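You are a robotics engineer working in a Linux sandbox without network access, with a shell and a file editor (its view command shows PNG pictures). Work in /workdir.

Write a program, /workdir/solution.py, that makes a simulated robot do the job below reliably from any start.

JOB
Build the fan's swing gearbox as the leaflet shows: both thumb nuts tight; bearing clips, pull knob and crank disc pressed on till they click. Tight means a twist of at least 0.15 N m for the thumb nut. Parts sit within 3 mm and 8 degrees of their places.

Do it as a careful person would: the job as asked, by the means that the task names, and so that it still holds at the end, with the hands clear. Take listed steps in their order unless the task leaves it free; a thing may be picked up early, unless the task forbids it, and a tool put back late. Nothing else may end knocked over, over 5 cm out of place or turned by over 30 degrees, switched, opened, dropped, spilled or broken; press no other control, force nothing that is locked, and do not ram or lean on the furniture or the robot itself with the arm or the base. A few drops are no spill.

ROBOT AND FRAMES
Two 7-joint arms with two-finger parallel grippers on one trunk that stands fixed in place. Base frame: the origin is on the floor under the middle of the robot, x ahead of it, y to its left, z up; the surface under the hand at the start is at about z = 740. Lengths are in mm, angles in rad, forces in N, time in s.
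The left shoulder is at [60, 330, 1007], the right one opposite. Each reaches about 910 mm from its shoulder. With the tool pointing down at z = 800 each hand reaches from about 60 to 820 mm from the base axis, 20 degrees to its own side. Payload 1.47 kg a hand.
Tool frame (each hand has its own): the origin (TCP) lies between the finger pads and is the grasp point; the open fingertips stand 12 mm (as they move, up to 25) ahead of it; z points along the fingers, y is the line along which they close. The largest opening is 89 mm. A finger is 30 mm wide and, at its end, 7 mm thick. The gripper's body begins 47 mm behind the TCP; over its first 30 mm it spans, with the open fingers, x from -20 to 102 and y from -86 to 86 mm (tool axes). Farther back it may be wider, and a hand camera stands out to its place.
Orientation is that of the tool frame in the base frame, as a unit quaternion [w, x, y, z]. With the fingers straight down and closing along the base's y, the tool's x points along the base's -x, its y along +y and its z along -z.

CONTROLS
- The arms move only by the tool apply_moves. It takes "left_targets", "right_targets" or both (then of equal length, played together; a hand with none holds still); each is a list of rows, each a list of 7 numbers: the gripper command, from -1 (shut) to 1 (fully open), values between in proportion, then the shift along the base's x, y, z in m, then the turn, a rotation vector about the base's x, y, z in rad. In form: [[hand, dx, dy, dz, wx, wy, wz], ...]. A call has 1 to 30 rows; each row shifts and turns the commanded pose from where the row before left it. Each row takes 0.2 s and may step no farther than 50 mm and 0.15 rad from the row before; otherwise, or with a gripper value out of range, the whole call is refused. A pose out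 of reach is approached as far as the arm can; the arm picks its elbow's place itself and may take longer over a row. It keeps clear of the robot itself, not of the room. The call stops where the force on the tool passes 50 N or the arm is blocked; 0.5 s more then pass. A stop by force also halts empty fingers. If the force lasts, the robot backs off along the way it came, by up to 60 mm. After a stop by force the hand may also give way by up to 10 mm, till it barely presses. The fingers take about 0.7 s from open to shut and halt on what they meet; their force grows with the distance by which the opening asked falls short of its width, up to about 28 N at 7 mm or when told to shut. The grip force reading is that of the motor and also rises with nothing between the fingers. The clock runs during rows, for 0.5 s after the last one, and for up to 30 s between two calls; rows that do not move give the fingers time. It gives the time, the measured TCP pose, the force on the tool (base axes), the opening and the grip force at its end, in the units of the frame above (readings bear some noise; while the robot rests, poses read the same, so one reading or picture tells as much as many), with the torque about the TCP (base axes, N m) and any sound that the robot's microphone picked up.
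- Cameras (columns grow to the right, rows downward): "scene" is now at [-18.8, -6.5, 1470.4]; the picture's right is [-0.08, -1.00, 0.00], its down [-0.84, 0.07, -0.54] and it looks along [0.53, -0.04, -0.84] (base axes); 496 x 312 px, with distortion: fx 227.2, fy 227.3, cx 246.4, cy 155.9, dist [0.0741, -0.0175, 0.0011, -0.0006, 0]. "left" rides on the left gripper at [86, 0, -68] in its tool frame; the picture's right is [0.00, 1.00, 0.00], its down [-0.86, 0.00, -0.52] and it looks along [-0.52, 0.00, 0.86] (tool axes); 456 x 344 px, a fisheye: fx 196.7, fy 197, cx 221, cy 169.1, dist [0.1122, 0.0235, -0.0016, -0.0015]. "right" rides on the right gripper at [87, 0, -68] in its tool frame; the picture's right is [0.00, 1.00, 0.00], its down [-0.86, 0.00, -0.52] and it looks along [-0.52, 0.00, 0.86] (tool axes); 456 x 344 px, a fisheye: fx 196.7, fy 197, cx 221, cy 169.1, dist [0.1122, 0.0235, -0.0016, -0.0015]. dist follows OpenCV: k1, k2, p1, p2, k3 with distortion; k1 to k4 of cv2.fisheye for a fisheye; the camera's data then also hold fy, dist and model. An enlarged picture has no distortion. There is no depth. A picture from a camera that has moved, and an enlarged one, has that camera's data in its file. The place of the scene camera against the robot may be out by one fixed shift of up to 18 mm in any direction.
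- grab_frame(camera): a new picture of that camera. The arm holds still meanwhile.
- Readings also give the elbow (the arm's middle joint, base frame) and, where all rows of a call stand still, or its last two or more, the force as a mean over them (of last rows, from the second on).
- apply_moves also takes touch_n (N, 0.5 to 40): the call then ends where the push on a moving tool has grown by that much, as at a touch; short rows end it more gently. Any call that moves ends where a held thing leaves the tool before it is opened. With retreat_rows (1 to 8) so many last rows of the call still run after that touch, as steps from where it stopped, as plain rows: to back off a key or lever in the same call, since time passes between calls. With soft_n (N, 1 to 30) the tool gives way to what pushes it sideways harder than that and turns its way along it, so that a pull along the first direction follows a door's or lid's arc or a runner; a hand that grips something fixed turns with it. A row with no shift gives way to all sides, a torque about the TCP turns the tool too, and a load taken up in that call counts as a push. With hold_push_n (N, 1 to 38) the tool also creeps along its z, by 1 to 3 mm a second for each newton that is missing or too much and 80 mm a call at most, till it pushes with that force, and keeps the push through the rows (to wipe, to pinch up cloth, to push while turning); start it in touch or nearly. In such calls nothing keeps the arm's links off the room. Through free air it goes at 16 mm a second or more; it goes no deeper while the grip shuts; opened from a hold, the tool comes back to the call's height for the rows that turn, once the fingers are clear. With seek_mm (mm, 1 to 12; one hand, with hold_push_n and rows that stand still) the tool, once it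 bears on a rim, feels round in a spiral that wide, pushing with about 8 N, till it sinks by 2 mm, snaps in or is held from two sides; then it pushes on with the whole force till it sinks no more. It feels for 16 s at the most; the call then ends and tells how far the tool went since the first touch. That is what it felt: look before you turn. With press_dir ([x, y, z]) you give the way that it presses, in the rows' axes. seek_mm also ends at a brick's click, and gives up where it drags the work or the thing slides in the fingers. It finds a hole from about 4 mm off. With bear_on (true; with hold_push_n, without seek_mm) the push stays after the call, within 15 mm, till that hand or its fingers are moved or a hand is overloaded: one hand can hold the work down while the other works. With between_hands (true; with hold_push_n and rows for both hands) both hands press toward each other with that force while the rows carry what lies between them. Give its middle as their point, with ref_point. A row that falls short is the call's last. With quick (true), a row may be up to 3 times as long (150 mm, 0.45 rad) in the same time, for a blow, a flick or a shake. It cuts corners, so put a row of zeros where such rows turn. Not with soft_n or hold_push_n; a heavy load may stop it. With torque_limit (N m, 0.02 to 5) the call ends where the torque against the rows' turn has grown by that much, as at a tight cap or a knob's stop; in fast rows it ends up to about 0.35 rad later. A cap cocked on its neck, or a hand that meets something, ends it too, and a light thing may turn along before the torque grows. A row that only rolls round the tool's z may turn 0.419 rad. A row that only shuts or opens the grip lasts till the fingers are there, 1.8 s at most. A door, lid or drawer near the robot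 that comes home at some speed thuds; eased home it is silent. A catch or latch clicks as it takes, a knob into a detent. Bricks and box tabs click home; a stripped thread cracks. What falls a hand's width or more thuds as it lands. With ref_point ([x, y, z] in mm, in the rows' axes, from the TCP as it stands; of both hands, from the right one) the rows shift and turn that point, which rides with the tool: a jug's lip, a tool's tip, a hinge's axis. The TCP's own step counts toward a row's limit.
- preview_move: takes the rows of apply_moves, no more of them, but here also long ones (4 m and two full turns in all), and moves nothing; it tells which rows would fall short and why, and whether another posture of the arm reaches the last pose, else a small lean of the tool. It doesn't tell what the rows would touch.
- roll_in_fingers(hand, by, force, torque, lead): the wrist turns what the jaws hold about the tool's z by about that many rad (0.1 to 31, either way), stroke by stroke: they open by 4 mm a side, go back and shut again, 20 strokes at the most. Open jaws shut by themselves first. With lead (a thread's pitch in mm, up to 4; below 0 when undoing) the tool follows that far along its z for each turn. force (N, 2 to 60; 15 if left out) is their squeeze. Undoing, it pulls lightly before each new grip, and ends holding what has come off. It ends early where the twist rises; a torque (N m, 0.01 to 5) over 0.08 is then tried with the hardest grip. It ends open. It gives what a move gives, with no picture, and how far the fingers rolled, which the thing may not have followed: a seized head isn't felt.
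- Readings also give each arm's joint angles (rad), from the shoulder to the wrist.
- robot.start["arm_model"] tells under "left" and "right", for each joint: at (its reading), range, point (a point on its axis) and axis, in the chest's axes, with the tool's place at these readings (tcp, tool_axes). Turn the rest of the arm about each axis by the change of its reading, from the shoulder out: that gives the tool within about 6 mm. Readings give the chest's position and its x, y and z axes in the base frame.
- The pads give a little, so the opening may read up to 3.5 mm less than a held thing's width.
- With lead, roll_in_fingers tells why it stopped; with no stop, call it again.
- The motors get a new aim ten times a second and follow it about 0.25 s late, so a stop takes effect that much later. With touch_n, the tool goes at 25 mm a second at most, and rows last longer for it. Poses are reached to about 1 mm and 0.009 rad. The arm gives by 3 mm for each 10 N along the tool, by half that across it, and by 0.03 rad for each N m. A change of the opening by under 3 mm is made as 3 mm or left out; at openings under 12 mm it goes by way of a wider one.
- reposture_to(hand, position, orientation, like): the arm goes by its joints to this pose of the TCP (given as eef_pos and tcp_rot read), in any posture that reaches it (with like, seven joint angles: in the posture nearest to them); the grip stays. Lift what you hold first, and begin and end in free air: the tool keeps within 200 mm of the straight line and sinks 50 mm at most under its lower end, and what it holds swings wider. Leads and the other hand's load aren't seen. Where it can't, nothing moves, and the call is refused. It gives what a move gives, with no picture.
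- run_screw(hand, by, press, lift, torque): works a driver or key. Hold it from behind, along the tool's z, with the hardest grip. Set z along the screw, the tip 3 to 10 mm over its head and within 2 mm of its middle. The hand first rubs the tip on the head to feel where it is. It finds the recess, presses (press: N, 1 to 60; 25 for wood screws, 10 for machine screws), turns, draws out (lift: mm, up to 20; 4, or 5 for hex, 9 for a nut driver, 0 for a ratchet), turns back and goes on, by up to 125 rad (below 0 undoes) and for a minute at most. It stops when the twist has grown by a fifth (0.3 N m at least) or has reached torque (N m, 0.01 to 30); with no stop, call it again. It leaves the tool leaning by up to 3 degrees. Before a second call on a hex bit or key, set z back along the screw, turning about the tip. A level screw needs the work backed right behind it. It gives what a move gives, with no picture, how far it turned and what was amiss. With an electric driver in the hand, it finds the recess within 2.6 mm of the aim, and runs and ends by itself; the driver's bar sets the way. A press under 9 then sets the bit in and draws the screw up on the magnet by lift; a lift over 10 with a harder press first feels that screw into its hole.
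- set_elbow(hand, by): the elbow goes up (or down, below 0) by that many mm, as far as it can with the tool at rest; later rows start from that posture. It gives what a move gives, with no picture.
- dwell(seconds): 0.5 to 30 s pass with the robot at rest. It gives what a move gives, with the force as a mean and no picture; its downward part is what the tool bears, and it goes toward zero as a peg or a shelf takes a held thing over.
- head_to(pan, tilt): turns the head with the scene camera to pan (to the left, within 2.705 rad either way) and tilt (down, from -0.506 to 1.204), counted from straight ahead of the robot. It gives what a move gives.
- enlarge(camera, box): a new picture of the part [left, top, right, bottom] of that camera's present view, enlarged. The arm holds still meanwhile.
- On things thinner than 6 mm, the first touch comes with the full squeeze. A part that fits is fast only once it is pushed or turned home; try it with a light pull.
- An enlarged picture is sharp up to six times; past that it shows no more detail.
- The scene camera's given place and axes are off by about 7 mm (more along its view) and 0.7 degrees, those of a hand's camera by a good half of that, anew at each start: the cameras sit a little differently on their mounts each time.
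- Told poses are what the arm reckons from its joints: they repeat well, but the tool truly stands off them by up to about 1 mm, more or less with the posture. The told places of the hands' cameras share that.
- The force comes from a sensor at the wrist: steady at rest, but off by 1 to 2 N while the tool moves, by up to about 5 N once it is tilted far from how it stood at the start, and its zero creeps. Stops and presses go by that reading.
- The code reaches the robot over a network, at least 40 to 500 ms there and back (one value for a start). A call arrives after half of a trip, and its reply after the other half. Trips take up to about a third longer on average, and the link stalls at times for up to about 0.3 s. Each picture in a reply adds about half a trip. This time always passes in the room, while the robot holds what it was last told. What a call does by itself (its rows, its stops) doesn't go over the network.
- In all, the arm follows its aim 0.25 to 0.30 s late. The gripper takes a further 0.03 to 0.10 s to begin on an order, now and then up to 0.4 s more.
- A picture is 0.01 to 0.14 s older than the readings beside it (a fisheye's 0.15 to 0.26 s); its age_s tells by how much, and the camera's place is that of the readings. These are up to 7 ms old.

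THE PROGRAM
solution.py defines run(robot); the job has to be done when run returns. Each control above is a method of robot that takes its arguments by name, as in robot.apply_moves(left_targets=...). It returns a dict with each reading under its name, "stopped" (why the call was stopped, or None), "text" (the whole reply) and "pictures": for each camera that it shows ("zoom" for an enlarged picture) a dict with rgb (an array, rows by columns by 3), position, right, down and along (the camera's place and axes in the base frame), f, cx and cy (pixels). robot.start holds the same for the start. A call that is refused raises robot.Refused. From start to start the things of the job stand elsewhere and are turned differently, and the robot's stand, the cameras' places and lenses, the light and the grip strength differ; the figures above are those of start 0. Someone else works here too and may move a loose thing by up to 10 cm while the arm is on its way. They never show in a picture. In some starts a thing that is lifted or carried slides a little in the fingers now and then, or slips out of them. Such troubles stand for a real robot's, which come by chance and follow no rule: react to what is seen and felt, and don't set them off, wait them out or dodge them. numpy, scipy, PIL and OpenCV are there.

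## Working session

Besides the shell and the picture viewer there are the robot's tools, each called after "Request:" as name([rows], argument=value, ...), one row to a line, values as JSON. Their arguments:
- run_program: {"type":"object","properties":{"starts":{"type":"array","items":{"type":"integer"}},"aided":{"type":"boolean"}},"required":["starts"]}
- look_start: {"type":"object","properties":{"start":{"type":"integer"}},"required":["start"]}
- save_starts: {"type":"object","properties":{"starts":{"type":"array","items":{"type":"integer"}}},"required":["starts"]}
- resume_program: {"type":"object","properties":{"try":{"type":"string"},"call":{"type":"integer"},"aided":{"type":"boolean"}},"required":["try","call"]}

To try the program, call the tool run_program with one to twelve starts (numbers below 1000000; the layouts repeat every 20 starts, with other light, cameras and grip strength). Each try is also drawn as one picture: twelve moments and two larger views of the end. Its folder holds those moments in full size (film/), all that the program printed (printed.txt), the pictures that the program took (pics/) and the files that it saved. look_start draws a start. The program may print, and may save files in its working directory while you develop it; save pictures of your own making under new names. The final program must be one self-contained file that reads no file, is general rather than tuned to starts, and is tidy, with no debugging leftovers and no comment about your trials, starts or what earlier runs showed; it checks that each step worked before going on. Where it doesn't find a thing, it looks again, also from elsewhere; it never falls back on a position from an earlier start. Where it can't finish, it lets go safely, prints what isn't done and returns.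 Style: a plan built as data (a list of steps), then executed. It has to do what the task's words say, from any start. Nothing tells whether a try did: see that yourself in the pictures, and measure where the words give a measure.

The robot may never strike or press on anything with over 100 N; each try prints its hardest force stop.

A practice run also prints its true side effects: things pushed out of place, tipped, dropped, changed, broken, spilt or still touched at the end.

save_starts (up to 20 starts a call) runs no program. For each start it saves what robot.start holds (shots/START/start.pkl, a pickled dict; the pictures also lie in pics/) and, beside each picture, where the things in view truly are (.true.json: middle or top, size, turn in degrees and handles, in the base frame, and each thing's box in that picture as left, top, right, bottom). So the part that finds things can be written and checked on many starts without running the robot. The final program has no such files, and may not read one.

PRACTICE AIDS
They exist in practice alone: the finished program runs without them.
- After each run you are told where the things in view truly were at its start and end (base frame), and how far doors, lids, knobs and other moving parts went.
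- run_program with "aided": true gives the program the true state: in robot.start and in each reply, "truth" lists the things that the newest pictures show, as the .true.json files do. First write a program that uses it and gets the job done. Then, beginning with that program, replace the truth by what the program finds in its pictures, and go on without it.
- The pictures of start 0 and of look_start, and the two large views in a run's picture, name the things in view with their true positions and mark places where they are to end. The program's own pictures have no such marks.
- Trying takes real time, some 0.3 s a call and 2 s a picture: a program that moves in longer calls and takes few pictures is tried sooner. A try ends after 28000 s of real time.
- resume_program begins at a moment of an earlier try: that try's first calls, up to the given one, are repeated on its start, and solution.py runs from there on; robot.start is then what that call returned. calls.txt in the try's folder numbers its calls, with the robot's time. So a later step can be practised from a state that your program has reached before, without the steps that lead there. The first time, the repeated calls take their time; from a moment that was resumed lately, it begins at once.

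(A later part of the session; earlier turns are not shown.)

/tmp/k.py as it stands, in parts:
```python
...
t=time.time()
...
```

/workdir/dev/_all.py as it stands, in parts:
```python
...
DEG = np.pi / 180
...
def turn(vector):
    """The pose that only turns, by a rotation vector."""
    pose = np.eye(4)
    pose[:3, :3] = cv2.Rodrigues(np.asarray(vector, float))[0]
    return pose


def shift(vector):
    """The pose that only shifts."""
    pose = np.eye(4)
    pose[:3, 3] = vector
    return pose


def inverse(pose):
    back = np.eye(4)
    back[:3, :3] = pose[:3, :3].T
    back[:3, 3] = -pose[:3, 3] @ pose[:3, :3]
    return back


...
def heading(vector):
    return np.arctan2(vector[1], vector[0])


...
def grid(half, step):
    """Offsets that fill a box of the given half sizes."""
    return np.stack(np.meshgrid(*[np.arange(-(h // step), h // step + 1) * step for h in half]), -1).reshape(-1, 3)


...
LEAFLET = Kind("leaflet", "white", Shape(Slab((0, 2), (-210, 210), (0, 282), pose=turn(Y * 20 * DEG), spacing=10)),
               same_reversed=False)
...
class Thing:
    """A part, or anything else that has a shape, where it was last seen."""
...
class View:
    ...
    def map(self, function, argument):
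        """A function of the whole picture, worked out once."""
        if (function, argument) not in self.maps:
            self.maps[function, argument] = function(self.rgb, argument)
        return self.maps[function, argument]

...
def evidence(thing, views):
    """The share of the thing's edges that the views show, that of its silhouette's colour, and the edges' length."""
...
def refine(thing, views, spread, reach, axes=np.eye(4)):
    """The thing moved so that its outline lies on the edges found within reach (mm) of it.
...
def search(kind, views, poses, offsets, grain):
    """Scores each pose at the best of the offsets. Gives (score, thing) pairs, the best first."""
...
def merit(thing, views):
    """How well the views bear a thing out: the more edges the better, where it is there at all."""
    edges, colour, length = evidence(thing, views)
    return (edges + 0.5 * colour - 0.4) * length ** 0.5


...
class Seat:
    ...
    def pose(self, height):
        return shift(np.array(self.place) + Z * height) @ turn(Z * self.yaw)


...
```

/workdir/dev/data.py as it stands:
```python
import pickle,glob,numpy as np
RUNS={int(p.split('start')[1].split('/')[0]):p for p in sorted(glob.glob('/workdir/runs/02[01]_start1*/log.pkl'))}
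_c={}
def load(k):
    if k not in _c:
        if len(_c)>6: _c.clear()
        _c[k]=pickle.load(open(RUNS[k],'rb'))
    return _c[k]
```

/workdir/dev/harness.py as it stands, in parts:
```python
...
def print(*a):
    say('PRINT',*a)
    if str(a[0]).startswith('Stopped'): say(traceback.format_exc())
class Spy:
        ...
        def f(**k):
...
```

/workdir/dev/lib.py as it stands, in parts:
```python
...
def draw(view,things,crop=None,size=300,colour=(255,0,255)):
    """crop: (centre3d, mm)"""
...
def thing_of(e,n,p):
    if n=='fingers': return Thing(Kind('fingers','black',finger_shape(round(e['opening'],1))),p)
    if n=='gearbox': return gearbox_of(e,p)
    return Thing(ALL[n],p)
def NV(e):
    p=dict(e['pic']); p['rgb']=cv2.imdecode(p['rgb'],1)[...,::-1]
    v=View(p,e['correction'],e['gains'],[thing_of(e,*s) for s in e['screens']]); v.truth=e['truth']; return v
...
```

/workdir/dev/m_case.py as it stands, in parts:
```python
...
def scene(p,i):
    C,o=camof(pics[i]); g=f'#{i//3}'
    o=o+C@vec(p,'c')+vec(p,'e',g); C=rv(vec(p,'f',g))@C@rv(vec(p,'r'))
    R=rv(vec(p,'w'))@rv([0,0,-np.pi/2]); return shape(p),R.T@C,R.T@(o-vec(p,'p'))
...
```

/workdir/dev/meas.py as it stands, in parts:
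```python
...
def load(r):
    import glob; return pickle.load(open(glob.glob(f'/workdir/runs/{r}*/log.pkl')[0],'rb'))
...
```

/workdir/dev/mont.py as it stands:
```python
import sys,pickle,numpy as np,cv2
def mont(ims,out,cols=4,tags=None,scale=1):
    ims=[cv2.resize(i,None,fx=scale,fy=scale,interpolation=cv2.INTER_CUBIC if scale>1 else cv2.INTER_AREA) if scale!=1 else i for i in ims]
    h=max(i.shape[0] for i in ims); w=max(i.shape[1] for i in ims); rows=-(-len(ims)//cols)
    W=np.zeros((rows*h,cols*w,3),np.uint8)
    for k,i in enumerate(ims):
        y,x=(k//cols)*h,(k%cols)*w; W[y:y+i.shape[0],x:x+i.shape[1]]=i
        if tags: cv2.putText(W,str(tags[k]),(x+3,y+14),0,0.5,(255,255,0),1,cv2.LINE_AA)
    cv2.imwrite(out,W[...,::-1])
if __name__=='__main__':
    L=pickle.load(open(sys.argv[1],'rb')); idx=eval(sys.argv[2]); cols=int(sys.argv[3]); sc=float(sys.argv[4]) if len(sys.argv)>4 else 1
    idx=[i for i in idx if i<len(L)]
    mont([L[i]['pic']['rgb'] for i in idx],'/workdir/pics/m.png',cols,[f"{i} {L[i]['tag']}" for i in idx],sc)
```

View /workdir/pics/m.png

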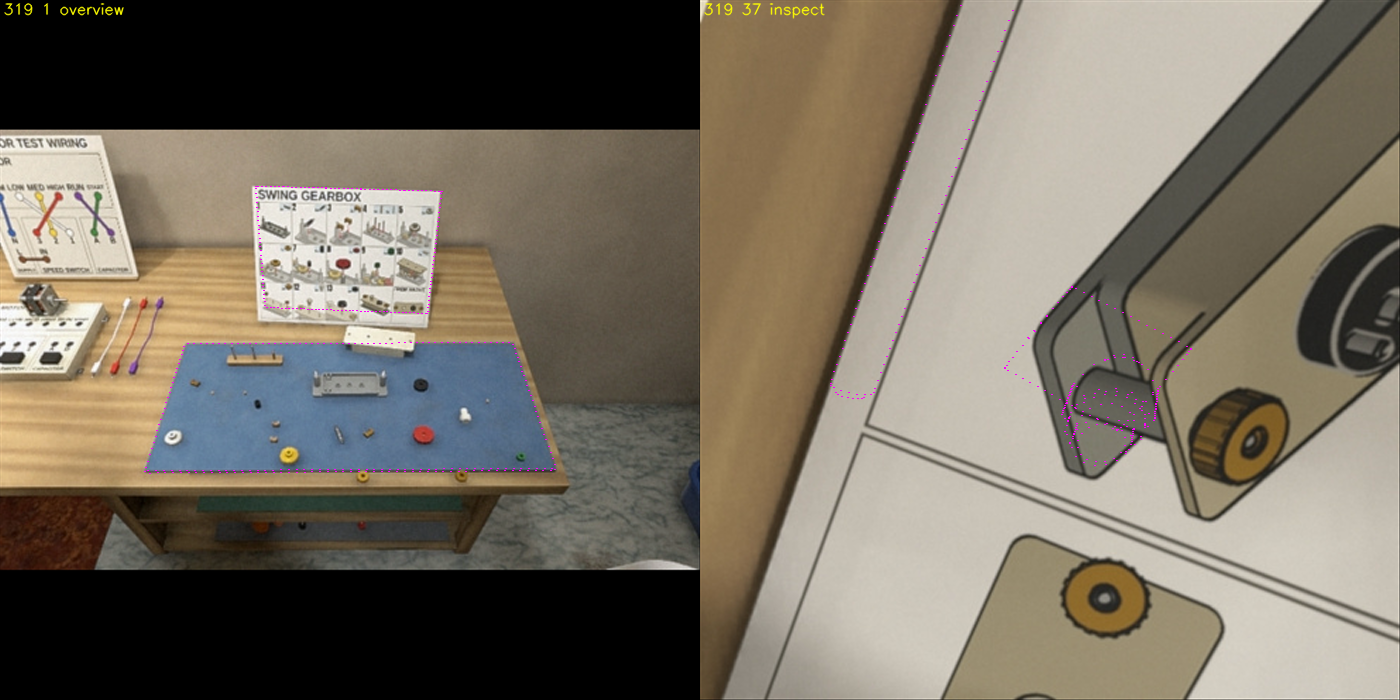

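```bash
cd /workdir && cat src/e_vision.py
```

```text
# ---------------------------------------------------------------- seeing

@dataclass(eq=False)
class Thing:
    """A part, or anything else that has a shape, where it was last seen."""
    kind: Kind
    pose: np.ndarray

    @property
    def middle(self):
        return carry(self.pose, self.kind.shape.middle)

    @property
    def points(self):
        return carry(self.pose, self.kind.shape.points)

    @property
    def lowest(self):
        return self.points[:, 2].min()

    @property
    def afloat(self):
        """The height of its lowest point over the board or the table, whichever is nearer."""
        return min((self.lowest - z for z in (TABLE_Z, BOARD_Z)), key=abs)

    def moved(self, by):
        return Thing(self.kind, by @ self.pose)

    def turned(self, by):
        """The thing turned about its middle."""
        return self.moved(with_point_at(by, self.middle, self.middle))

    def set_at(self, place):
        """The thing with its middle over a place, and its lowest point level with it."""
        return self.moved(shift(place - np.r_[self.middle[:2], self.lowest]))

    def distance(self, points, limit):
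        return self.kind.shape.distance(carry(inverse(self.pose), points), limit)

    def hides(self, points, eye):
        back = inverse(self.pose)
        return self.kind.shape.hides(carry(back, points), carry(back, eye))


BOARD_BLUE = np.array([0.79, 1.0, 1.23])
FAINT_EDGE = 0.03
TOOTH_BLUR = 1.1


def ramp(values, zero, one):
    return np.clip((values - zero) / (one - zero), 0, 1)


def likeness(rgb, colour):
    """How well each pixel fits a colour, from 0 to 1."""
    red, green, blue = np.moveaxis(np.log(rgb + 6), -1, 0)
    warmth, lime, light = red - blue, green - (red + blue) / 2, rgb[..., 1]
    neutral = ramp(warmth, -0.26, -0.12) * ramp(warmth, 0.44, 0.3) * ramp(np.abs(lime), 0.2, 0.1)
    yellow = ramp(lime, 0.11, 0.2) * ramp(warmth, 0.1, 0.4)
    return {
        "blue": lambda: ramp(warmth, -0.1, -0.22) * ramp(light, 20, 40),
        "green": lambda: ramp(lime - 0.4 * np.maximum(warmth, 0), 0.12, 0.3),
        "red": lambda: ramp(lime, -0.05, -0.18) * ramp(warmth, 0.1, 0.4),
        "yellow": lambda: yellow,
        "brass": lambda: np.maximum(yellow, 0.7 * ramp(light, 225, 250)),
        "white": lambda: neutral * ramp(light, 40, 110),
        "grey": lambda: neutral * ramp(light, 25, 55),
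        "black": lambda: np.maximum(neutral * ramp(light, 150, 100), ramp(light, 45, 25)),
    }[colour]()


def sample(image, pixels):
    """The image's values at a two-dimensional array of pixel positions; zero outside."""
    return cv2.remap(image, pixels.astype(np.float32), None, cv2.INTER_LINEAR)


def edge_tensor(rgb, blur):
    """For each pixel its squared relative contrast, as a vector at twice the gradient's angle and as a number."""
    smooth = cv2.GaussianBlur(rgb, (0, 0), blur)
    dx, dy = cv2.Sobel(smooth, -1, 1, 0), cv2.Sobel(smooth, -1, 0, 1)
    xx, xy, yy = [cv2.transform(product, np.ones((1, 3))) for product in (dx * dx, dx * dy, dy * dy)]
    light = cv2.GaussianBlur(smooth[..., 1], (0, 0), 3 * blur) + 50
    return np.dstack([xx - yy, 2 * xy, xx + yy]) * ((blur ** 2 + 1) / 64 / light[..., None] ** 2)


def doubled(normals):
    return np.c_[normals[:, 0] ** 2 - normals[:, 1] ** 2, 2 * normals[:, 0] * normals[:, 1]]


def camera_pose(picture):
    return shift(picture["position"]) @ turn(rotvec(np.column_stack([picture[k] for k in ("right", "down", "along")])))


class View:
    """A picture without distortion, the pose of the camera that took it, and the things that may block its sight."""

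    def __init__(self, picture, correction=np.eye(4), gains=1.0, screens=()):
        self.rgb = (picture["rgb"] * gains).astype(np.float32)
        self.focal = picture["f"]
        self.centre = np.array([picture["cx"], picture["cy"]])
        self.size = np.array(self.rgb.shape[1::-1])
        self.pose = camera_pose(picture) @ correction
        self.eye = self.pose[:3, 3]
        self.screens = list(screens)
        self.emphasis = (1, 1)
        self.heeded = np.ones(self.rgb.shape[:2], np.float32)
        self.maps = {}

    def project(self, points):
        local = (points - self.eye) @ self.pose[:3, :3]
        return self.centre + self.focal * local[..., :2] / np.maximum(local[..., 2:], 1)

    def on_level(self, pixels, z):
        """Where the rays of pixels come to a height."""
        rays = (pixels - self.centre) / self.focal @ self.pose[:3, :2].T + self.pose[:3, 2]
        return self.eye + rays * (z - self.eye[2]) / np.minimum(rays[..., 2:], -1e-3)

    def scale(self, point):
        """Pixels for each mm at a point."""
        return self.focal / max((point - self.eye) @ self.pose[:3, 2], 30)

    def shows(self, points, margin=3):
        pixels = self.project(points)
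        return ((pixels > margin) & (pixels < self.size - margin)).all(-1)

    def map(self, function, argument):
        """A function of the whole picture, worked out once."""
        if (function, argument) not in self.maps:
            self.maps[function, argument] = function(self.rgb, argument)
        return self.maps[function, argument]

    def features(self, colour, zoom):
        """The picture shrunk by zoom, as edge directions and likeness to a colour."""
        smooth = cv2.GaussianBlur(np.dstack([self.rgb, self.map(likeness, colour), self.heeded]), (0, 0), 0.45 / zoom)
        small = cv2.warpAffine(smooth, np.eye(2, 3) * zoom, (self.size * zoom).astype(int).tolist())
        tensor = edge_tensor(small[..., :3], 0.6)
        directions = tensor[..., :2] / (tensor[..., 2:] + (2 * FAINT_EDGE) ** 2)
        return np.dstack([directions * small[..., 4:] ** 4, small[..., 3]])

    def disregard(self, thing):
        """Keeps the edges and the colour of a pale thing that is known from being taken for those of another."""
        outline = Outline(self, thing)
        half = outline.normals[:, ::-1] * [-1, 1] * outline.lengths[:, None] * outline.scale / 2
        ends = np.round(np.stack([outline.pixels - half, outline.pixels + half], 1)).astype(np.int32)
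        cv2.polylines(self.heeded, ends, False, 0, 1 + int(1.6 * outline.scale))
        for colour in ("grey", "white"):
            self.maps[likeness, colour] = likeness(self.rgb, colour) * self.heeded * (1 - self.silhouette(thing))

    def silhouette(self, thing):
        body = np.zeros(self.size[::-1], np.uint8)
        for hull in thing.kind.shape.hulls:
            corners = np.clip(self.project(carry(thing.pose, hull)), -2000, 2000)
            cv2.fillConvexPoly(body, cv2.convexHull(np.round(corners).astype(np.int32)), 1)
        return body


class Outline:
    """Those edges of a thing that a view should show. On the silhouette the normals point outward."""

    def __init__(self, view, thing):
        self.view = view
        self.colour = thing.kind.colour
        self.scale = view.scale(thing.middle)
        rows = thing.kind.shape.edges(carry(inverse(thing.pose), view.eye))
        points = carry(thing.pose, rows[:, :3])
        keep = np.flatnonzero(view.shows(points) & (sample(view.heeded, view.project(points)[None])[0] > 0.5))
        for screen in [thing] + view.screens:
            keep = keep[~screen.hides(points[keep], view.eye)]
        self.points, self.soft = points[keep], rows[keep, 6] > 0
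        self.pixels = view.project(self.points)
        along = view.project(self.points + 0.1 * rows[keep, 3:6] @ thing.pose[:3, :3].T) - self.pixels
        self.normals = unit(along[:, ::-1] * [-1, 1])
        self.lengths = 10 * norm(along) / self.scale * norm(self.normals * view.emphasis)
        self.outer = np.zeros(len(keep), bool)
        if len(keep):
            sides = np.outer(1.6 + 0.7 * self.scale * self.soft, [-1, 1])
            before, behind = self.across(view.silhouette(thing), sides).T
            self.normals[behind > before] *= -1
            self.outer = behind != before

    def across(self, image, steps):
        return sample(image, self.pixels[:, None] + self.normals[:, None] * steps[..., None])

    def edges(self, reach):
        """The edges met along each normal within a reach in mm: their offsets, their strengths from 0 to 1,
        and how far the part's colour ends at them."""
        stride = max(0.7, reach * self.scale / 25)
        steps = np.arange(-int(reach * self.scale / stride) - 3, int(reach * self.scale / stride) + 4) * stride
        tensor = self.across(self.view.map(edge_tensor, 1), steps)
        if self.soft.any():
            blurred = self.view.map(edge_tensor, max(1, round(TOOTH_BLUR * self.scale)))
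            tensor[self.soft] = self.across(blurred, steps)[self.soft]
        along_normal = (tensor[..., :2] * doubled(self.normals)[:, None]).sum(2)
        contrast = np.sqrt(np.maximum(along_normal - 0.3 * tensor[..., 2], 0))
        before, at, after = contrast[:, :-2], contrast[:, 1:-1], contrast[:, 2:]
        peak = (at > before) & (at >= after)
        offsets = steps[1:-1] + peak * stride / 2 * (after - before) / np.maximum(2 * at - before - after, 1e-9)
        apart = 1 + self.scale * (0.5 + 0.7 * self.soft[:, None])
        colour = self.view.map(likeness, self.colour)
        inside, outside = [self.across(colour, offsets + side * apart) for side in (-1, 1)]
        return offsets / self.scale, peak * at ** 2 / (at ** 2 + FAINT_EDGE ** 2), inside - outside

    def slack(self):
        """How far an edge may lie off its stroke, in mm."""
        return (0.2 + 0.7 / self.scale + 0.4 * self.soft)[:, None]


def evidence(thing, views):
    """The share of the thing's edges that the views show, that of its silhouette's colour, and the edges' length."""
    sums = np.array([0, 5.0, 0, 5.0])
    for outline in (Outline(view, thing) for view in views):
        if len(outline.points):
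            offsets, strengths, contrast = outline.edges(1.5)
            met = (strengths * np.exp(-0.5 * (offsets / outline.slack()) ** 2)).max(1)
            rim = outline.lengths * outline.outer
            sums += met @ outline.lengths, outline.lengths.sum(), contrast[:, offsets.shape[1] // 2] @ rim, rim.sum()
    return sums[0] / sums[1], sums[2] / sums[3], sums[1]


def refine(thing, views, spread, reach, axes=np.eye(4)):
    """The thing moved so that its outline lies on the edges found within reach (mm) of it.

    spread is how far it may be expected to shift along the three axes, and to turn about them.
    """
    frame = with_point_at(axes, 0 * X, thing.middle)
    local = inverse(frame) @ thing.pose
    moved = np.zeros(6)
    for span in sorted({reach, max(reach / 2, 1), 1}, reverse=True):
        rows = []
        for outline in (Outline(view, thing) for view in views):
            if len(outline.points):
                moves = outline.view.project(outline.points + 0.01 * frame[:3, :3].T[:, None]) - outline.pixels
                slopes = (moves * outline.normals).sum(2).T / (0.01 * outline.scale)
                slopes = np.c_[slopes, np.cross(carry(inverse(frame), outline.points), slopes)] * spread
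                offsets, strengths, contrast = outline.edges(span + 0.3)
                strengths[outline.outer] *= 0.4 + 2 * np.maximum(contrast[outline.outer], 0)
                rows.append((slopes, offsets, strengths, outline.slack(), outline.lengths[:, None]))
        step = np.zeros(6)
        for blur in span * np.geomspace(0.5, 0.1, 5):
            matrix, pull = np.eye(6), -moved
            for slopes, offsets, strengths, slack, lengths in rows:
                misses = offsets - (slopes @ step)[:, None]
                shares = strengths * np.exp(-0.5 * misses ** 2 / (blur ** 2 + 0.6 * slack ** 2))
                shares *= 0.5 * lengths / ((shares.sum(1, keepdims=True) + 0.2) * slack ** 2)
                matrix += slopes.T * shares.sum(1) @ slopes
                pull += slopes.T @ (shares * offsets).sum(1)
            step = np.linalg.solve(matrix, pull)
        moved += step
        frame = frame @ shift((step * spread)[:3]) @ turn((step * spread)[3:])
        thing = Thing(thing.kind, frame @ local)
    return thing


def stencil(outline, zoom):
    """Weights for the edge directions and the colour along an outline in its view shrunk by zoom, and their corner."""
    pixels = outline.pixels * zoom
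    corner = np.floor(pixels.min(0)) - 3
    weights = np.zeros((*(pixels.max(0) - corner + 4).astype(int)[::-1], 3), np.float32)

    def add(layers, side, values):
        columns, rows = np.round(pixels - corner + side * outline.normals).astype(int).T
        np.add.at(weights[..., layers], (rows, columns), values)
    add(slice(2), 0, doubled(outline.normals) * outline.lengths[:, None])
    add(2, -1.6, outline.lengths * outline.outer)
    add(2, 1.6, -outline.lengths * outline.outer)
    return weights, corner


def search(kind, views, poses, offsets, grain):
    """Scores each pose at the best of the offsets. Gives (score, thing) pairs, the best first."""
    middle = Thing(kind, poses[0]).middle
    layers = []
    for view in views:
        zoom = min(1.0, 1 / (grain * view.scale(middle)))
        shifts = np.round((view.project(middle + offsets) - view.project(middle)) * zoom).astype(int)
        layers.append((view, zoom, view.features(kind.colour, zoom), shifts.min(0), shifts - shifts.min(0)))
    found = []
    for pose in poses:
        total, length = np.zeros(len(offsets)), 20
        for view, zoom, features, first, shifts in layers:
            outline = Outline(view, Thing(kind, pose))
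            if len(outline.points):
                weights, corner = stencil(outline, zoom)
                size = (weights.shape[1::-1] + shifts.max(0)).tolist()
                window = cv2.warpAffine(features, np.c_[np.eye(2), -corner - first], size, flags=cv2.INTER_NEAREST)
                total += cv2.matchTemplate(window, weights, cv2.TM_CCORR)[shifts[:, 1], shifts[:, 0]]
                length += outline.lengths.sum()
        found.append((total.max() / length ** 0.5, Thing(kind, shift(offsets[total.argmax()]) @ pose)))
    return sorted(found, key=lambda pair: -pair[0])


@lru_cache(maxsize=None)
def stances(kind, leaning):
    """The ways a part can be turned when it lies flat, or, if leaning, at all."""
    slender = np.median(np.ptp(kind.shape.box, axis=0)) < 0.5 * kind.shape.reach
    spacing = (12 if slender else 26) * DEG if leaning else min(18 * DEG, 4.5 / kind.shape.reach ** 0.9)
    ups = list(kind.ups)
    if leaning:
        ups += list(unit(grid((3, 3, 3), 1) + 1e-3)) + list(carry(turn(Y * spacing), Z) @ SPINS[:, :3, :3])
    kept = np.zeros((0, 4, 4))
    for up, yaw in itertools.product(ups, np.linspace(0, 2 * np.pi, 2 * int(np.pi / spacing), endpoint=False)):
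        pose = turn(Z * yaw) @ swing(up, Z)
        if (kind.misfit(kept, pose) > 0.9 * spacing).all():
            kept = np.r_[kept, [pose]]
    return kept


def highest_scoring(pairs):
    return max(pairs, key=lambda pair: pair[0], default=(0, None))


def merit(thing, views):
    """How well the views bear a thing out: the more edges the better, where it is there at all."""
    edges, colour, length = evidence(thing, views)
    return (edges + 0.5 * colour - 0.4) * length ** 0.5


def borne_out(thing, views, strictness=1.0):
    edges, colour, length = evidence(thing, views)
    plain_by_edges = edges > 0.62 * strictness and edges * length > 5 * thing.kind.shape.reach
    return (length > max(1.3 * thing.kind.shape.reach, 22) and (colour > 0.25 * strictness or plain_by_edges)
            and edges + 0.5 * colour > thing.kind.least_clarity * strictness)


def explained(thing, views, others):
    """Whether a fit mostly covers what known things of its colour already account for."""
    twins = [other for other in others if other.kind.colour == thing.kind.colour]
    return all(np.count_nonzero(body * sum(map(view.silhouette, twins))) > 0.5 * body.sum()
               for view in views for body in [view.silhouette(thing)])


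def grounded(thing, views, give):
    """The thing fitted again, its foot on the board or the table if it is that low; give is how far it may tip."""
    ray = thing.middle - views[0].eye
    low = thing.afloat < 4.5
    start = thing.moved(shift(-ray / ray[2] * thing.afloat * low))
    return refine(start, views, [2, 2, 0.02 if low else 2, give, give, 0.1], 1 + 2 * thing.kind.grain)


def settled(thing, views):
    """The ways to take a fit, each with its likelihood: as leaning, and as lying flat if it nearly does."""
    up = max((thing.pose[:3, :3] @ same[:3, :3] @ up for same in thing.kind.symmetries for up in thing.kind.ups),
             key=lambda axis: axis[2])
    if angle_between(up, Z) * thing.kind.shape.reach > 2:
        yield 0.85 - 0.08 * (thing.kind.lean(thing.pose) > 100 * DEG), squared_up(grounded(thing, views, 0.1))
    if angle_between(up, Z) < 13 * DEG:
        flat = grounded(thing.turned(swing(up, Z)), views, 0)
        if not 0.5 < abs(flat.afloat) < 4:
            yield 1 - 0.05 * (flat.kind.lean(flat.pose) > 0.1) - 0.08 * (flat.afloat > 1), flat


def squared_up(thing):
    """A round part turned about its own axis so that its x or z axis points up as far as it can."""
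    axis = thing.kind.round_about
    if axis is None or abs(thing.pose[2, :3] @ axis) > 0.9999:
        return thing
    up = thing.pose[2, :3]
    return Thing(thing.kind, thing.pose @ turn(Z * heading(up) if axis[2] else Y * np.arctan2(up[0], up[2])))


def lookalikes(thing):
    """Poses in which a part looks much the same: tipped a little about its top or its lower half, or spun."""
    upmost = np.abs(thing.pose[2, :3]).argmax()
    up = thing.pose[:3, upmost] * np.sign(thing.pose[2, upmost])
    top, low = thing.middle + np.outer([0.5, -0.2], up) * np.ptp(thing.kind.shape.box[:, upmost])
    turns = [(way * angle, pivot) for way in SPINS[::3, :3, 0] for angle in (0.08, 0.2) for pivot in (top, low)]
    turns += [(up * angle, top) for angle in np.arange(0, 360, 8) * DEG if thing.kind.round_about is None]
    return [thing.moved(with_point_at(turn(vector), pivot, pivot)) for vector, pivot in turns]


def locate(kind, views, place, radius, highest, possible, slopes=()):
    """The best possible fit of a loose part near a place, with its score.

    highest is how high its foot may be, and slopes are turns by which it is likely to be tipped there.
    """
    best = {}

    def try_from(starts, reach=3 * kind.grain):
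        for start in starts:
            free = squared_up(refine(start, views, [3, 3, 3, 0.2, 0.2, 0.2], reach))
            for odds, fit in [*settled(free, views), *settled(start, views)]:
                sort = odds < 0.86, round(kind.lean(fit.pose) / (90 * DEG) - 0.15)
                if possible(fit):
                    best[sort] = highest_scoring([best.get(sort, (0, None)), (odds * merit(fit, views), fit)])
        return highest_scoring(best.values())

    level = (TABLE_Z + highest) / 2
    small = kind.shape.reach < 40
    score, thing = 0, None
    level_stances = stances(kind, False)
    rounds = [level_stances, level_stances]
    if small:
        rounds += [stances(kind, True), [slope @ stance for slope in slopes for stance in level_stances]]
    for number, turns in enumerate(filter(len, rounds)):
        centre, span = (thing.middle, radius / 2) if number == 1 and thing else (place, radius)
        offsets = grid((span, span, highest - level + 2), 1.2 * kind.grain)
        poses = [Thing(kind, stance).set_at(np.r_[centre[:2], level]).pose for stance in turns]
        ranked = [start for _, start in search(kind, views, poses, offsets, kind.grain)]
        score, thing = try_from([*itertools.islice(filter(possible, ranked), 4)]
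                                + [start for start in ranked if start.pose[2, 2] > 0.7][:3])
    tried = []
    for sort in list(best) * 3 if small else ():
        if best[sort][0] > max(0.65 * score, 3) and best[sort][1] not in tried:
            tried.append(best[sort][1])
            score, thing = try_from(sorted(lookalikes(tried[-1]), key=lambda start: -merit(start, views))[:4], 1.5)
    return score, thing


def track(thing, views, radius, spread=(2, 2, 0, 0, 0, 0.1)):
    """A thing found again where it was or, if that fits clearly better, after a slide of up to radius."""
    stayed = refine(thing, views, spread, 2)
    grain = thing.kind.grain
    start = search(thing.kind, views, [thing.pose], grid((radius, radius, 0), grain / 1.5), grain)[0][1]
    if norm(start.middle - stayed.middle) < grain + 0.5:
        return stayed
    slid = refine(start, views, spread, 2.5 * grain)
    return slid if 0.82 * merit(slid, views) > merit(stayed, views) else stayed


def turned_to_pin(thing, views):
    """The crank disc turned to where the views show its pin, if that is clearly elsewhere; other parts as they are."""
    if thing.kind is not CRANK:
        return thing
    poses = [thing.pose @ turn(Z * angle) for angle in np.arange(-60, 61) * DEG]
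    scores = np.array([evidence(Thing(CRANK_PIN, pose), views)[0] for pose in poses])
    return Thing(CRANK, poses[scores.argmax()]) if scores.max() > max(scores[60] + 0.15, 0.42) else thing


def in_fingers(held, view, pads):
    """A held part fitted as it was or, if that fits clearly better, after a slide and a turn between the pads.

    One view cannot tell how far away a small part is, so the fit only moves it across the line of sight.
    """
    kind = held.kind
    view.emphasis = (0.15, 1)
    ray = (held.middle - view.eye) @ pads[:3, :3]
    axes = pads @ turn(Y * np.arctan2(ray[0], ray[2]))
    stayed = refine(held, [view], [0.5, 0.1, 0, 0, 0.002, 0], 1.5, axes)
    poses = [pads @ turn(Y * pitch) @ inverse(pads) @ held.pose for pitch in np.arange(-30, 31, 3) * DEG]
    poses = [held.pose] + [pose for pose in poses if kind.misfit(pose, held.pose) > DEG]
    offsets = np.outer(np.linspace(-1.5, 1.5, 7), pads[:3, 2])
    ranked = sorted((pair for slide in range(-3, 13, 3)
                     for pair in search(kind, [view], shift(pads[:3, 2] * slide) @ poses, offsets, kind.grain)),
                    key=lambda pair: -pair[0])
    slid = [refine(start, [view], [1, 0.1, kind is COVER, 0, 0.05, 0], 1.5, axes) for _, start in ranked[:5]]
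    best = max([stayed] + slid, key=lambda fit: evidence(fit, [view])[0] + 0.17 * (fit is stayed))
    view.emphasis = (1, 1)
    return turned_to_pin(best, [view])
```

```bash
cd /workdir && sed -n 135,175p src/d_parts.py; cat dev/lib.py; ls runs | sed 's/_start.*//' | uniq -c | tail -30; ls shots | wc -l
```

```text
           [Grip(22, (3.8, 12.8)), endwise(12.8, 4.5)], (Z, X, -Z), Z, number=2)
KNOB = Kind("pull knob", "white", Shape(Lathe(
    [(0, 6.5), (15.3, 6.5), (15.3, 8.5), (17.4, 10.5), (26.4, 10.5), (28.9, 8)], [(0, 3.85), (0.6, 3.2), (15, 3.2)])),
    [Grip(21, (17.4, 26.4)), endwise(28.9, 4.5)], (Z, X, -Z), Z)
CRANK_PIN = Kind("crank pin", "grey", Shape(Lathe([(9.8, 2.5), (17, 2.5), (17.8, 1.7)], pose=shift(X * 11))))
CRANK = Kind("crank disc", "black", Shape(Lathe(stepped((9.8, 16)), bore(9.8)), *CRANK_PIN.shape.solids),
             [Grip(32, (0, 9.8), 0, spin) for spin in SPINS], (Z, X, Y, -X, -Y, -Z), same_reversed=False)
KINDS = [COVER, RED_GEAR, DOUBLE_GEAR, WHEEL, CRANK, KNOB, NUT, SLEEVE, CLIP, BRASS_AXLE, STEEL_AXLE, WORM, SPACER]

RACK_HOLES = [(110, y, 25) for y in (171, 215, 259)]
BOARD = Kind("work board", "blue", Shape(Slab((-175, 175), (-390, 390), (-8, 0), spacing=15)))
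FIXTURES = Kind("board's rack, rests and pegs", "wood", Shape(
    Slab((99, 121), (155, 275), (0, 10), 3),
    *[Slab((x - 3, x + 3), (143, 157), (0, 17)) for x in (-109, -71)],
    *[Lathe(stepped((11, 2.9)), pose=shift([x, y, 0])) for x, y in ((15, 225), (15, 295), (-10, -285))],
    Lathe(stepped((5, 9), (12, 2.8)), pose=shift([-100, -145, 0]))))
LEAFLET = Kind("leaflet", "white", Shape(Slab((0, 2), (-210, 210), (0, 282), pose=turn(Y * 20 * DEG), spacing=10)),
               same_reversed=False)


def tip_reach(opening):
    """How far the fingertips stand ahead of the TCP; the fingers swing on an arc."""
    return np.sqrt(55 ** 2 - (opening / 2 - 8.93) ** 2) - 30.04


@lru_cache(maxsize=200)
def finger_shape(opening):
    gap, tip = opening / 2, tip_reach(opening)
    layers = [(16.6, -0.4, -0.3, 7.2, 4.9), (8, 8.3, 7.2, 13.5, 0)]
    return Shape(Slab((-22, 24), (-55, 55), (-100, -44)),
                 *[Slab((-half, half), (tip - 50, tip - back), (side * (gap + inner), side * (gap + outer)),
                        corner, pose=turn(X * 90 * DEG))
                   for half, back, inner, outer, corner in layers for side in (-1, 1)])


@lru_cache(maxsize=200)
def hand_balls(opening):
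    """The hand and wrist as rows of x, y, z and radius in the tool frame; the fingers are points."""
    gap, tip = opening / 2, tip_reach(opening)
    rim = [(x, 0) for x in (1.8, 5.4, 8.4, 10.9)] + [(13.4, 0.65), (15.15, 2.45)]
    rim += [(15.8, back) for back in (4.9, 9, 13, 18, 23, 28, 33, 39)]
import glob,sys,time,pickle
exec(compile(''.join(open(f).read() for f in sorted(glob.glob('/workdir/src/*.py'))),'/workdir/dev/_all.py','exec'))
open('/workdir/dev/_all.py','w').write(''.join(open(f).read() for f in sorted(glob.glob('/workdir/src/*.py'))))
from data import *
from mont import mont
np.set_printoptions(precision=2,suppress=True,linewidth=200)
cv2.setNumThreads(1)
BY={k.name:k for k in KINDS}
def draw(view,things,crop=None,size=300,colour=(255,0,255)):
    """crop: (centre3d, mm)"""
    if crop is not None:
        c=view.project(np.array(crop[0],float)); h=crop[1]/2*view.scale(np.array(crop[0],float))
    else: c=view.size/2; h=view.size.max()/2
    s=size/(2*h); M=np.array([[s,0,-(c[0]-h)*s],[0,s,-(c[1]-h)*s]])
    im=cv2.warpAffine(np.clip(view.rgb,0,255).astype(np.uint8),M,(size,size),flags=cv2.INTER_CUBIC)
    for t in things:
        if t is None: continue
        for p in Outline(view,t).pixels:
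            q=np.round(M@np.r_[p,1]).astype(int)
            if 0<=q[0]<size and 0<=q[1]<size: im[q[1],q[0]]=colour; im[q[1],max(q[0]-1,0)]=colour
    return im
def truth_of(L):
    T=[]
    for e in [L[0]['start']]+L:
        for t in e['truth'] or []:
            if not any(u['name']==t['name'] and norm(np.subtract(u['centre'],t['centre']))<20 for u in T): T.append(t)
    return T
try:
    CAL=pickle.load(open('/workdir/dev/cal.pkl','rb')); BLUE=pickle.load(open('/workdir/dev/blue.pkl','rb'))
except Exception: pass
def VW(k,e,screens=()): return View(e['pic'],CAL[k,e['hand']],BOARD_BLUE/BLUE[k,e['hand']],screens)
def case_of(L):
    red=[t for t in truth_of(L) if 'red gear' in t['name']][0]; return np.array([red['centre'][0]+135,red['centre'][1]+145,748])
# ---- new-format logs
ALL={**BY,**{k.name:k for k in (CASE,BOARD,FIXTURES,LEAFLET)}}
def nlog(name):
    p=glob.glob('/workdir/runs/%s*/log.pkl'%name); assert len(p)>=1,p
    return pickle.load(open(sorted(p,key=len)[0],'rb'))
def gearbox_of(e,pose):
    b=Bench(None,None,Thing(CASE,pose))
    for i,(n,p) in enumerate(e['fitted']): b.record(i,Thing(ALL[n],pose@p))
    return b.gearbox
def thing_of(e,n,p):
    if n=='fingers': return Thing(Kind('fingers','black',finger_shape(round(e['opening'],1))),p)
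    if n=='gearbox': return gearbox_of(e,p)
    return Thing(ALL[n],p)
def NV(e):
    p=dict(e['pic']); p['rgb']=cv2.imdecode(p['rgb'],1)[...,::-1]
    v=View(p,e['correction'],e['gains'],[thing_of(e,*s) for s in e['screens']]); v.truth=e['truth']; return v
def ntruth(L):
    T=[]
    for e in L:
        for t in e['truth'] or []:
            if not any(u['name']==t['name'] and norm(np.subtract(u['centre'],t['centre']))<20 for u in T): T.append(t)
    return T

import re
def bench_of_run(run,L):
    r=[x for x in open('/workdir/runs/%s/out.txt'%run) if 'SURVEY' in x][0]
    m=re.search(r'board \[(.*?)\] (\S+) leaflet \[(.*?)\] (\S+)',r)
    f=lambda k,a,b: Thing(k,shift(np.array(a.split(),float))@turn(Z*float(b)*DEG))
    board=f(BOARD,m[1],m[2])
    return Bench(board,f(LEAFLET,m[3],m[4]),Thing(CASE,board.pose@shift([35,0,0])@turn(-Z*np.pi/2)))
      1 017
      2 018
      1 019
      1 020
      8 021
      2 022
      4 023
      6 024
      8 025
      8 026
      8 027
      1 028
     10 029
      4 030
      4 031
     12 032
      3 033
      1 034
      1 035
     12 036
     12 037
     12 038
     12 039
     12 040
      4 041
      1 042
      1 043
      4 044
      4 045
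     12 046
20
```

```bash
cd /workdir && cat > dev/col_leaf.py <<'E'
from lib import *
out=[]
for p in sorted(glob.glob('/workdir/runs/0[2-4]*_start*/log.pkl')):
    run=p.split('/')[3]
    if int(run[:3])<25: continue
    try: L=pickle.load(open(p,'rb'))
    except Exception as x: continue
    es=[e for e in L[:8] if any(f[0]=='leaflet' or (len(f)>1 and isinstance(f[1],str) and f[1]=='leaflet') for f in e.get('fits',[]))]
    if es: out.append((run,es[-1]))
    del L
print(len(out)); print(out[0][1].keys(), [f[:2] for f in out[0][1]['fits']])
pickle.dump(out,open('/workdir/dev/leaf.pkl','wb'))
E
cd dev && time python3 col_leaf.py; cat show.py
```

```text
129
dict_keys(['tag', 'pic', 'hand', 'correction', 'gains', 'screens', 'truth', 'P', 'size', 'fits', 'pose', 'opening', 'load', 'fitted']) [('work board', array([[  1.  ,  -0.01,   0.  , 470.58],
       [  0.01,   1.  ,   0.  , -53.2 ],
       [ -0.  ,  -0.  ,   1.  , 734.65],
       [  0.  ,   0.  ,   0.  ,   1.  ]])), ('leaflet', array([[  1.  ,   0.05,   0.  , 718.57],
       [ -0.05,   1.  ,   0.  , -15.37],
       [ -0.  ,  -0.  ,   1.  , 725.57],
       [  0.  ,   0.  ,   0.  ,   1.  ]]))]
"""show.py 'run:indices;run:indices' cols size [crop_mm] [nofit|both] -> pics/m.png"""
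import sys; sys.path.insert(0,'/workdir/dev')
from lib import *
cols=int(sys.argv[2]); size=int(sys.argv[3]); crop=float(sys.argv[4]) if len(sys.argv)>4 else 0; mode=sys.argv[5] if len(sys.argv)>5 else ''
ims=[];lab=[]
for spec in sys.argv[1].split(';'):
    run,idx=spec.split(':',1); L=nlog(run.replace('s','_start') if 'start' not in run else run)
    idx=eval(idx); idx=[idx] if isinstance(idx,int) else idx
    for i in idx:
        if i>=len(L): continue
        e=L[i]; v=NV(e); fits=[thing_of(e,*f) for f in e['fits']]
        for f in {'':[fits[-3:]],'nofit':[[]],'both':[[],fits[-3:]]}[mode]:
            ims.append(draw(v,f,(e['P'],crop) if crop else None,size)); lab.append(f"{run[-3:]} {i} {e['tag']}")
mont(ims,'/workdir/pics/m.png',cols,lab)
real	0m4.242s
user	0m2.523s
sys	0m0.940s
```

```bash
cd /workdir/dev && cat > t_leaf.py <<'E'
from lib import *
D=pickle.load(open('leaf.pkl','rb'))
rows={}
for run,e in D:
    v=NV(e); b=thing_of(e,*e['fits'][0]); l=thing_of(e,*e['fits'][1])
    rel=inverse(b.pose)@l.pose; yaw=heading(rel[:3,0])/DEG
    s=int(run.split('start')[1])
    rows.setdefault(s%20,[]).append((run,rel[0,3],rel[1,3],yaw,*evidence(l,[v])[:2]))
for k in sorted(rows):
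    print(k,' | '.join('%s %.0f %.0f %.0f (%.2f %.2f)'%(r[0][-3:],*r[1:]) for r in rows[k]))
E
python3 t_leaf.py; python3 - <<'E'
import json,glob
for s in range(20):
    for f in glob.glob(f'/workdir/shots/{s}/pics/*scene.true.json'):
        T=json.load(open(f))
        T=T if isinstance(T,list) else T.get('things',T)
        if s==0: print([t['name'] for t in T])
E
```

```text
0 100 248 37 -3 (0.62 0.41) | 120 248 37 -3 (0.56 0.30) | 140 248 36 -3 (0.55 0.29) | 180 248 36 -3 (0.57 0.29) | 180 248 36 -3 (0.57 0.29) | 200 249 37 -4 (0.61 0.42) | 220 247 35 -3 (0.61 0.50) | 240 248 37 -3 (0.59 0.31) | 300 248 37 -3 (0.61 0.35) | 320 248 37 -3 (0.62 0.45)
1 101 266 44 11 (0.64 0.45) | 121 265 44 11 (0.63 0.43) | 141 265 44 11 (0.62 0.40) | 181 266 44 11 (0.61 0.31) | 181 265 45 11 (0.62 0.32) | 201 265 44 11 (0.64 0.38) | 221 264 42 11 (0.59 0.40) | 241 265 43 11 (0.60 0.29) | 301 264 43 11 (0.58 0.37) | 301 264 45 11 (0.59 0.37) | 301 264 44 11 (0.56 0.38) | 321 266 44 11 (0.63 0.28)
2 162 252 -5 11 (0.66 0.32) | 242 253 -4 11 (0.68 0.47) | 302 253 -5 11 (0.71 0.47) | 302 253 -5 11 (0.71 0.47)
3 123 237 114 7 (0.56 0.34) | 183 237 113 7 (0.59 0.36) | 183 237 113 7 (0.58 0.35) | 203 237 114 7 (0.56 0.35) | 223 237 114 7 (0.59 0.42) | 243 237 114 7 (0.58 0.31) | 303 237 114 7 (0.55 0.32) | 303 236 114 7 (0.55 0.32) | 303 237 114 7 (0.55 0.32)
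4 104 236 -53 5 (0.62 0.35) | 184 235 -54 5 (0.64 0.36) | 184 235 -54 5 (0.64 0.36) | 204 235 -53 5 (0.59 0.33) | 224 235 -52 5 (0.57 0.28) | 244 234 -53 5 (0.61 0.32) | 304 236 -53 5 (0.64 0.37) | 304 236 -53 5 (0.64 0.37) | 304 236 -53 5 (0.64 0.38) | 304 236 -53 5 (0.64 0.38)
5 125 239 -6 6 (0.56 0.29) | 165 239 -6 6 (0.55 0.35) | 245 239 -6 6 (0.56 0.28) | 305 240 -7 6 (0.61 0.34) | 305 240 -7 6 (0.61 0.34) | 305 240 -7 6 (0.60 0.34)
6 186 253 -75 -7 (0.55 0.31) | 226 253 -76 -7 (0.59 0.34) | 246 253 -76 -8 (0.61 0.40) | 306 252 -76 -8 (0.59 0.37) | 306 253 -76 -8 (0.60 0.41)
7 147 235 123 -2 (0.66 0.42) | 167 236 123 -2 (0.67 0.42) | 187 235 123 -2 (0.67 0.33) | 227 234 123 -2 (0.64 0.48) | 247 234 123 -2 (0.62 0.32) | 307 235 123 -2 (0.67 0.45)
8 108 255 2 -2 (0.56 0.39) | 128 255 1 -2 (0.58 0.41) | 148 256 1 -2 (0.54 0.30) | 188 254 -1 -1 (0.61 0.43) | 228 255 -0 -2 (0.58 0.44) | 248 255 1 -2 (0.58 0.33) | 308 255 -1 -2 (0.59 0.43)
9 169 254 48 -4 (0.63 0.43) | 249 254 48 -4 (0.62 0.42) | 309 253 48 -3 (0.58 0.39)
10 170 236 12 1 (0.61 0.48) | 250 236 11 1 (0.56 0.35) | 310 236 13 1 (0.60 0.27)
11 131 257 113 -13 (0.64 0.44) | 191 257 113 -13 (0.64 0.36) | 231 256 113 -13 (0.63 0.32) | 251 256 113 -13 (0.61 0.36) | 311 258 112 -13 (0.65 0.42)
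12 112 232 55 -0 (0.62 0.34) | 172 231 56 -0 (0.61 0.32) | 272 232 55 -0 (0.61 0.36) | 292 232 55 -0 (0.61 0.38) | 312 233 55 -0 (0.62 0.41) | 332 232 56 -1 (0.66 0.47)
13 113 213 -1 0 (0.58 0.32) | 153 213 -2 1 (0.58 0.41) | 193 213 -2 1 (0.56 0.35) | 213 212 -2 0 (0.59 0.47) | 233 213 -3 1 (0.57 0.36) | 273 213 -1 0 (0.56 0.39) | 313 213 -1 0 (0.56 0.35) | 333 213 -2 0 (0.59 0.46)
14 134 224 -16 -5 (0.60 0.36) | 174 224 -16 -5 (0.57 0.34) | 274 223 -16 -5 (0.56 0.35) | 294 224 -16 -5 (0.60 0.45) | 314 224 -16 -5 (0.60 0.43) | 334 224 -15 -5 (0.56 0.32)
15 175 242 23 3 (0.57 0.27) | 275 243 24 3 (0.61 0.43) | 315 243 24 3 (0.63 0.35)
16 136 261 -48 -3 (0.62 0.44) | 156 261 -49 -3 (0.65 0.37) | 196 259 -48 -3 (0.63 0.46) | 216 260 -48 -3 (0.63 0.45) | 236 260 -48 -3 (0.61 0.39) | 276 260 -47 -3 (0.63 0.41) | 316 260 -48 -3 (0.62 0.42)
17 117 273 3 -11 (0.63 0.47) | 157 273 3 -11 (0.62 0.48) | 197 273 3 -11 (0.63 0.45) | 237 272 4 -11 (0.59 0.37) | 277 272 4 -10 (0.55 0.37) | 297 273 3 -11 (0.61 0.33) | 317 274 3 -11 (0.63 0.36)
18 178 248 70 -2 (0.59 0.35) | 198 248 70 -1 (0.58 0.28) | 218 247 70 -2 (0.60 0.31) | 238 248 70 -1 (0.65 0.41) | 278 247 71 -2 (0.65 0.43) | 318 247 70 -2 (0.63 0.35)
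19 119 251 17 -4 (0.57 0.34) | 159 252 17 -3 (0.58 0.34) | 179 251 18 -3 (0.59 0.43) | 279 246 21 -6 (0.58 0.23) | 299 252 18 -3 (0.57 0.35) | 319 308 7 -4 (0.67 0.07)
['steel worm', 'long steel axle', 'long steel axle', 'white worm wheel', 'yellow double gear', 'gear spacer', 'large red gear', 'clutch sleeve', 'gear cover', 'bearing clip', 'bearing clip', 'thumb nut', 'thumb nut', 'pull knob', 'crank disc', 'gear case']
```

```bash
cd /workdir/dev && cat > t_leaf2.py <<'E'
from lib import *
D=dict(pickle.load(open('leaf.pkl','rb')))
ims=[]
for run in ('046_start319','039_start279','039_start299'):
    e=D[run]; v=NV(e); b=thing_of(e,*e['fits'][0]); l=thing_of(e,*e['fits'][1])
    ims.append(draw(v,[l],(l.middle,700),460))
    w=NV(e); w.rgb=np.dstack([v.map(likeness,'white')*255]*3); ims.append(draw(w,[l],(l.middle,700),460))
    print(run)
    for dx in range(190,350,12):
        st=Thing(LEAFLET,b.pose@shift([dx,0,-8]))
        offs=grid((6,130,0),2.5)@b.pose[:3,:3].T
        sc,t=search(LEAFLET,[v],[st.pose@turn(Z*y) for y in np.arange(-24,25,2)*DEG],offs,5.0)[0]
        t=refine(t,[v],[5,5,0,0,0,.1],10,t.pose); rel=inverse(b.pose)@t.pose
        print('  ',dx,'%.1f'%sc,rel[:2,3].round(),'%.1f'%(heading(rel[:3,0])/DEG),np.array(evidence(t,[v])[:2]),'%.1f'%merit(t,[v]))
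mont(ims,'/workdir/pics/m.png',2)
E
python3 t_leaf2.py
```

```text
046_start319
   190 22.5 [193.  54.] -25.6 [0.25 0.13] -3.8
   202 26.0 [221.  32.] -14.8 [0.33 0.19] 0.9
   214 27.6 [222.  44.] -20.1 [0.29 0.16] -1.2
   226 30.0 [251.  18.] -3.9 [0.56 0.29] 13.3
   238 40.5 [247.  20.] -6.5 [0.6  0.23] 13.5
   250 40.6 [252.  17.] -3.6 [0.56 0.29] 13.0
   262 39.5 [252.  17.] -3.5 [0.56 0.29] 13.0
   274 30.1 [279.  -1.] 5.7 [0.41 0.11] 2.6
   286 29.2 [295.   5.] 0.4 [0.53 0.08] 7.5
   298 32.8 [308.   7.] -3.7 [0.67 0.06] 13.1
   310 31.2 [308.   7.] -3.7 [0.67 0.07] 13.1
   322 30.6 [308.   7.] -3.7 [0.67 0.07] 13.2
   334 23.9 [308.   7.] -3.7 [0.67 0.07] 13.1
   346 19.1 [308.   7.] -3.7 [0.67 0.06] 13.2
039_start279
   190 23.3 [198.  54.] -25.7 [0.26 0.15] -2.8
   202 26.5 [215.  38.] -18.4 [0.28 0.16] -2.0
   214 28.7 [220.  43.] -19.2 [0.31 0.16] -0.4
   226 30.7 [246.  21.] -6.6 [0.58 0.23] 12.8
   238 39.6 [246.  21.] -6.5 [0.58 0.23] 12.9
   250 40.0 [252.  18.] -3.5 [0.56 0.27] 12.6
   262 40.2 [252.  18.] -3.5 [0.56 0.27] 12.6
   274 29.8 [279.   0.] 5.7 [0.42 0.1 ] 3.1
   286 29.8 [296.   6.] 0.0 [0.54 0.07] 7.5
   298 32.2 [307.   9.] -3.8 [0.67 0.06] 13.0
   310 30.9 [307.   9.] -3.8 [0.67 0.06] 13.0
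   322 30.2 [307.   9.] -3.8 [0.67 0.06] 13.0
   334 23.5 [307.   9.] -3.9 [0.67 0.06] 13.0
   346 18.5 [307.   9.] -3.9 [0.67 0.06] 13.0
039_start299
   190 23.2 [198.  52.] -24.2 [0.24 0.16] -3.7
   202 26.9 [218.  37.] -17.6 [0.28 0.18] -1.2
   214 27.9 [218.  42.] -19.3 [0.31 0.17] -0.3
   226 31.6 [246.  21.] -6.3 [0.6  0.26] 14.2
   238 41.3 [252.  18.] -3.4 [0.57 0.35] 14.9
   250 42.7 [252.  18.] -3.4 [0.57 0.35] 14.9
   262 42.1 [252.  18.] -3.4 [0.57 0.35] 14.9
   274 29.9 [278.  -0.] 5.8 [0.39 0.12] 2.2
   286 28.5 [296.   6.] -0.1 [0.53 0.05] 6.8
   298 32.0 [307.   9.] -4.1 [0.69 0.07] 14.2
   310 30.8 [307.   9.] -4.1 [0.69 0.07] 14.2
   322 31.8 [307.   9.] -4.1 [0.69 0.07] 14.3
   334 23.3 [307.   8.] -4.1 [0.69 0.07] 14.3
   346 19.7 [307.   8.] -4.1 [0.69 0.07] 14.2
```

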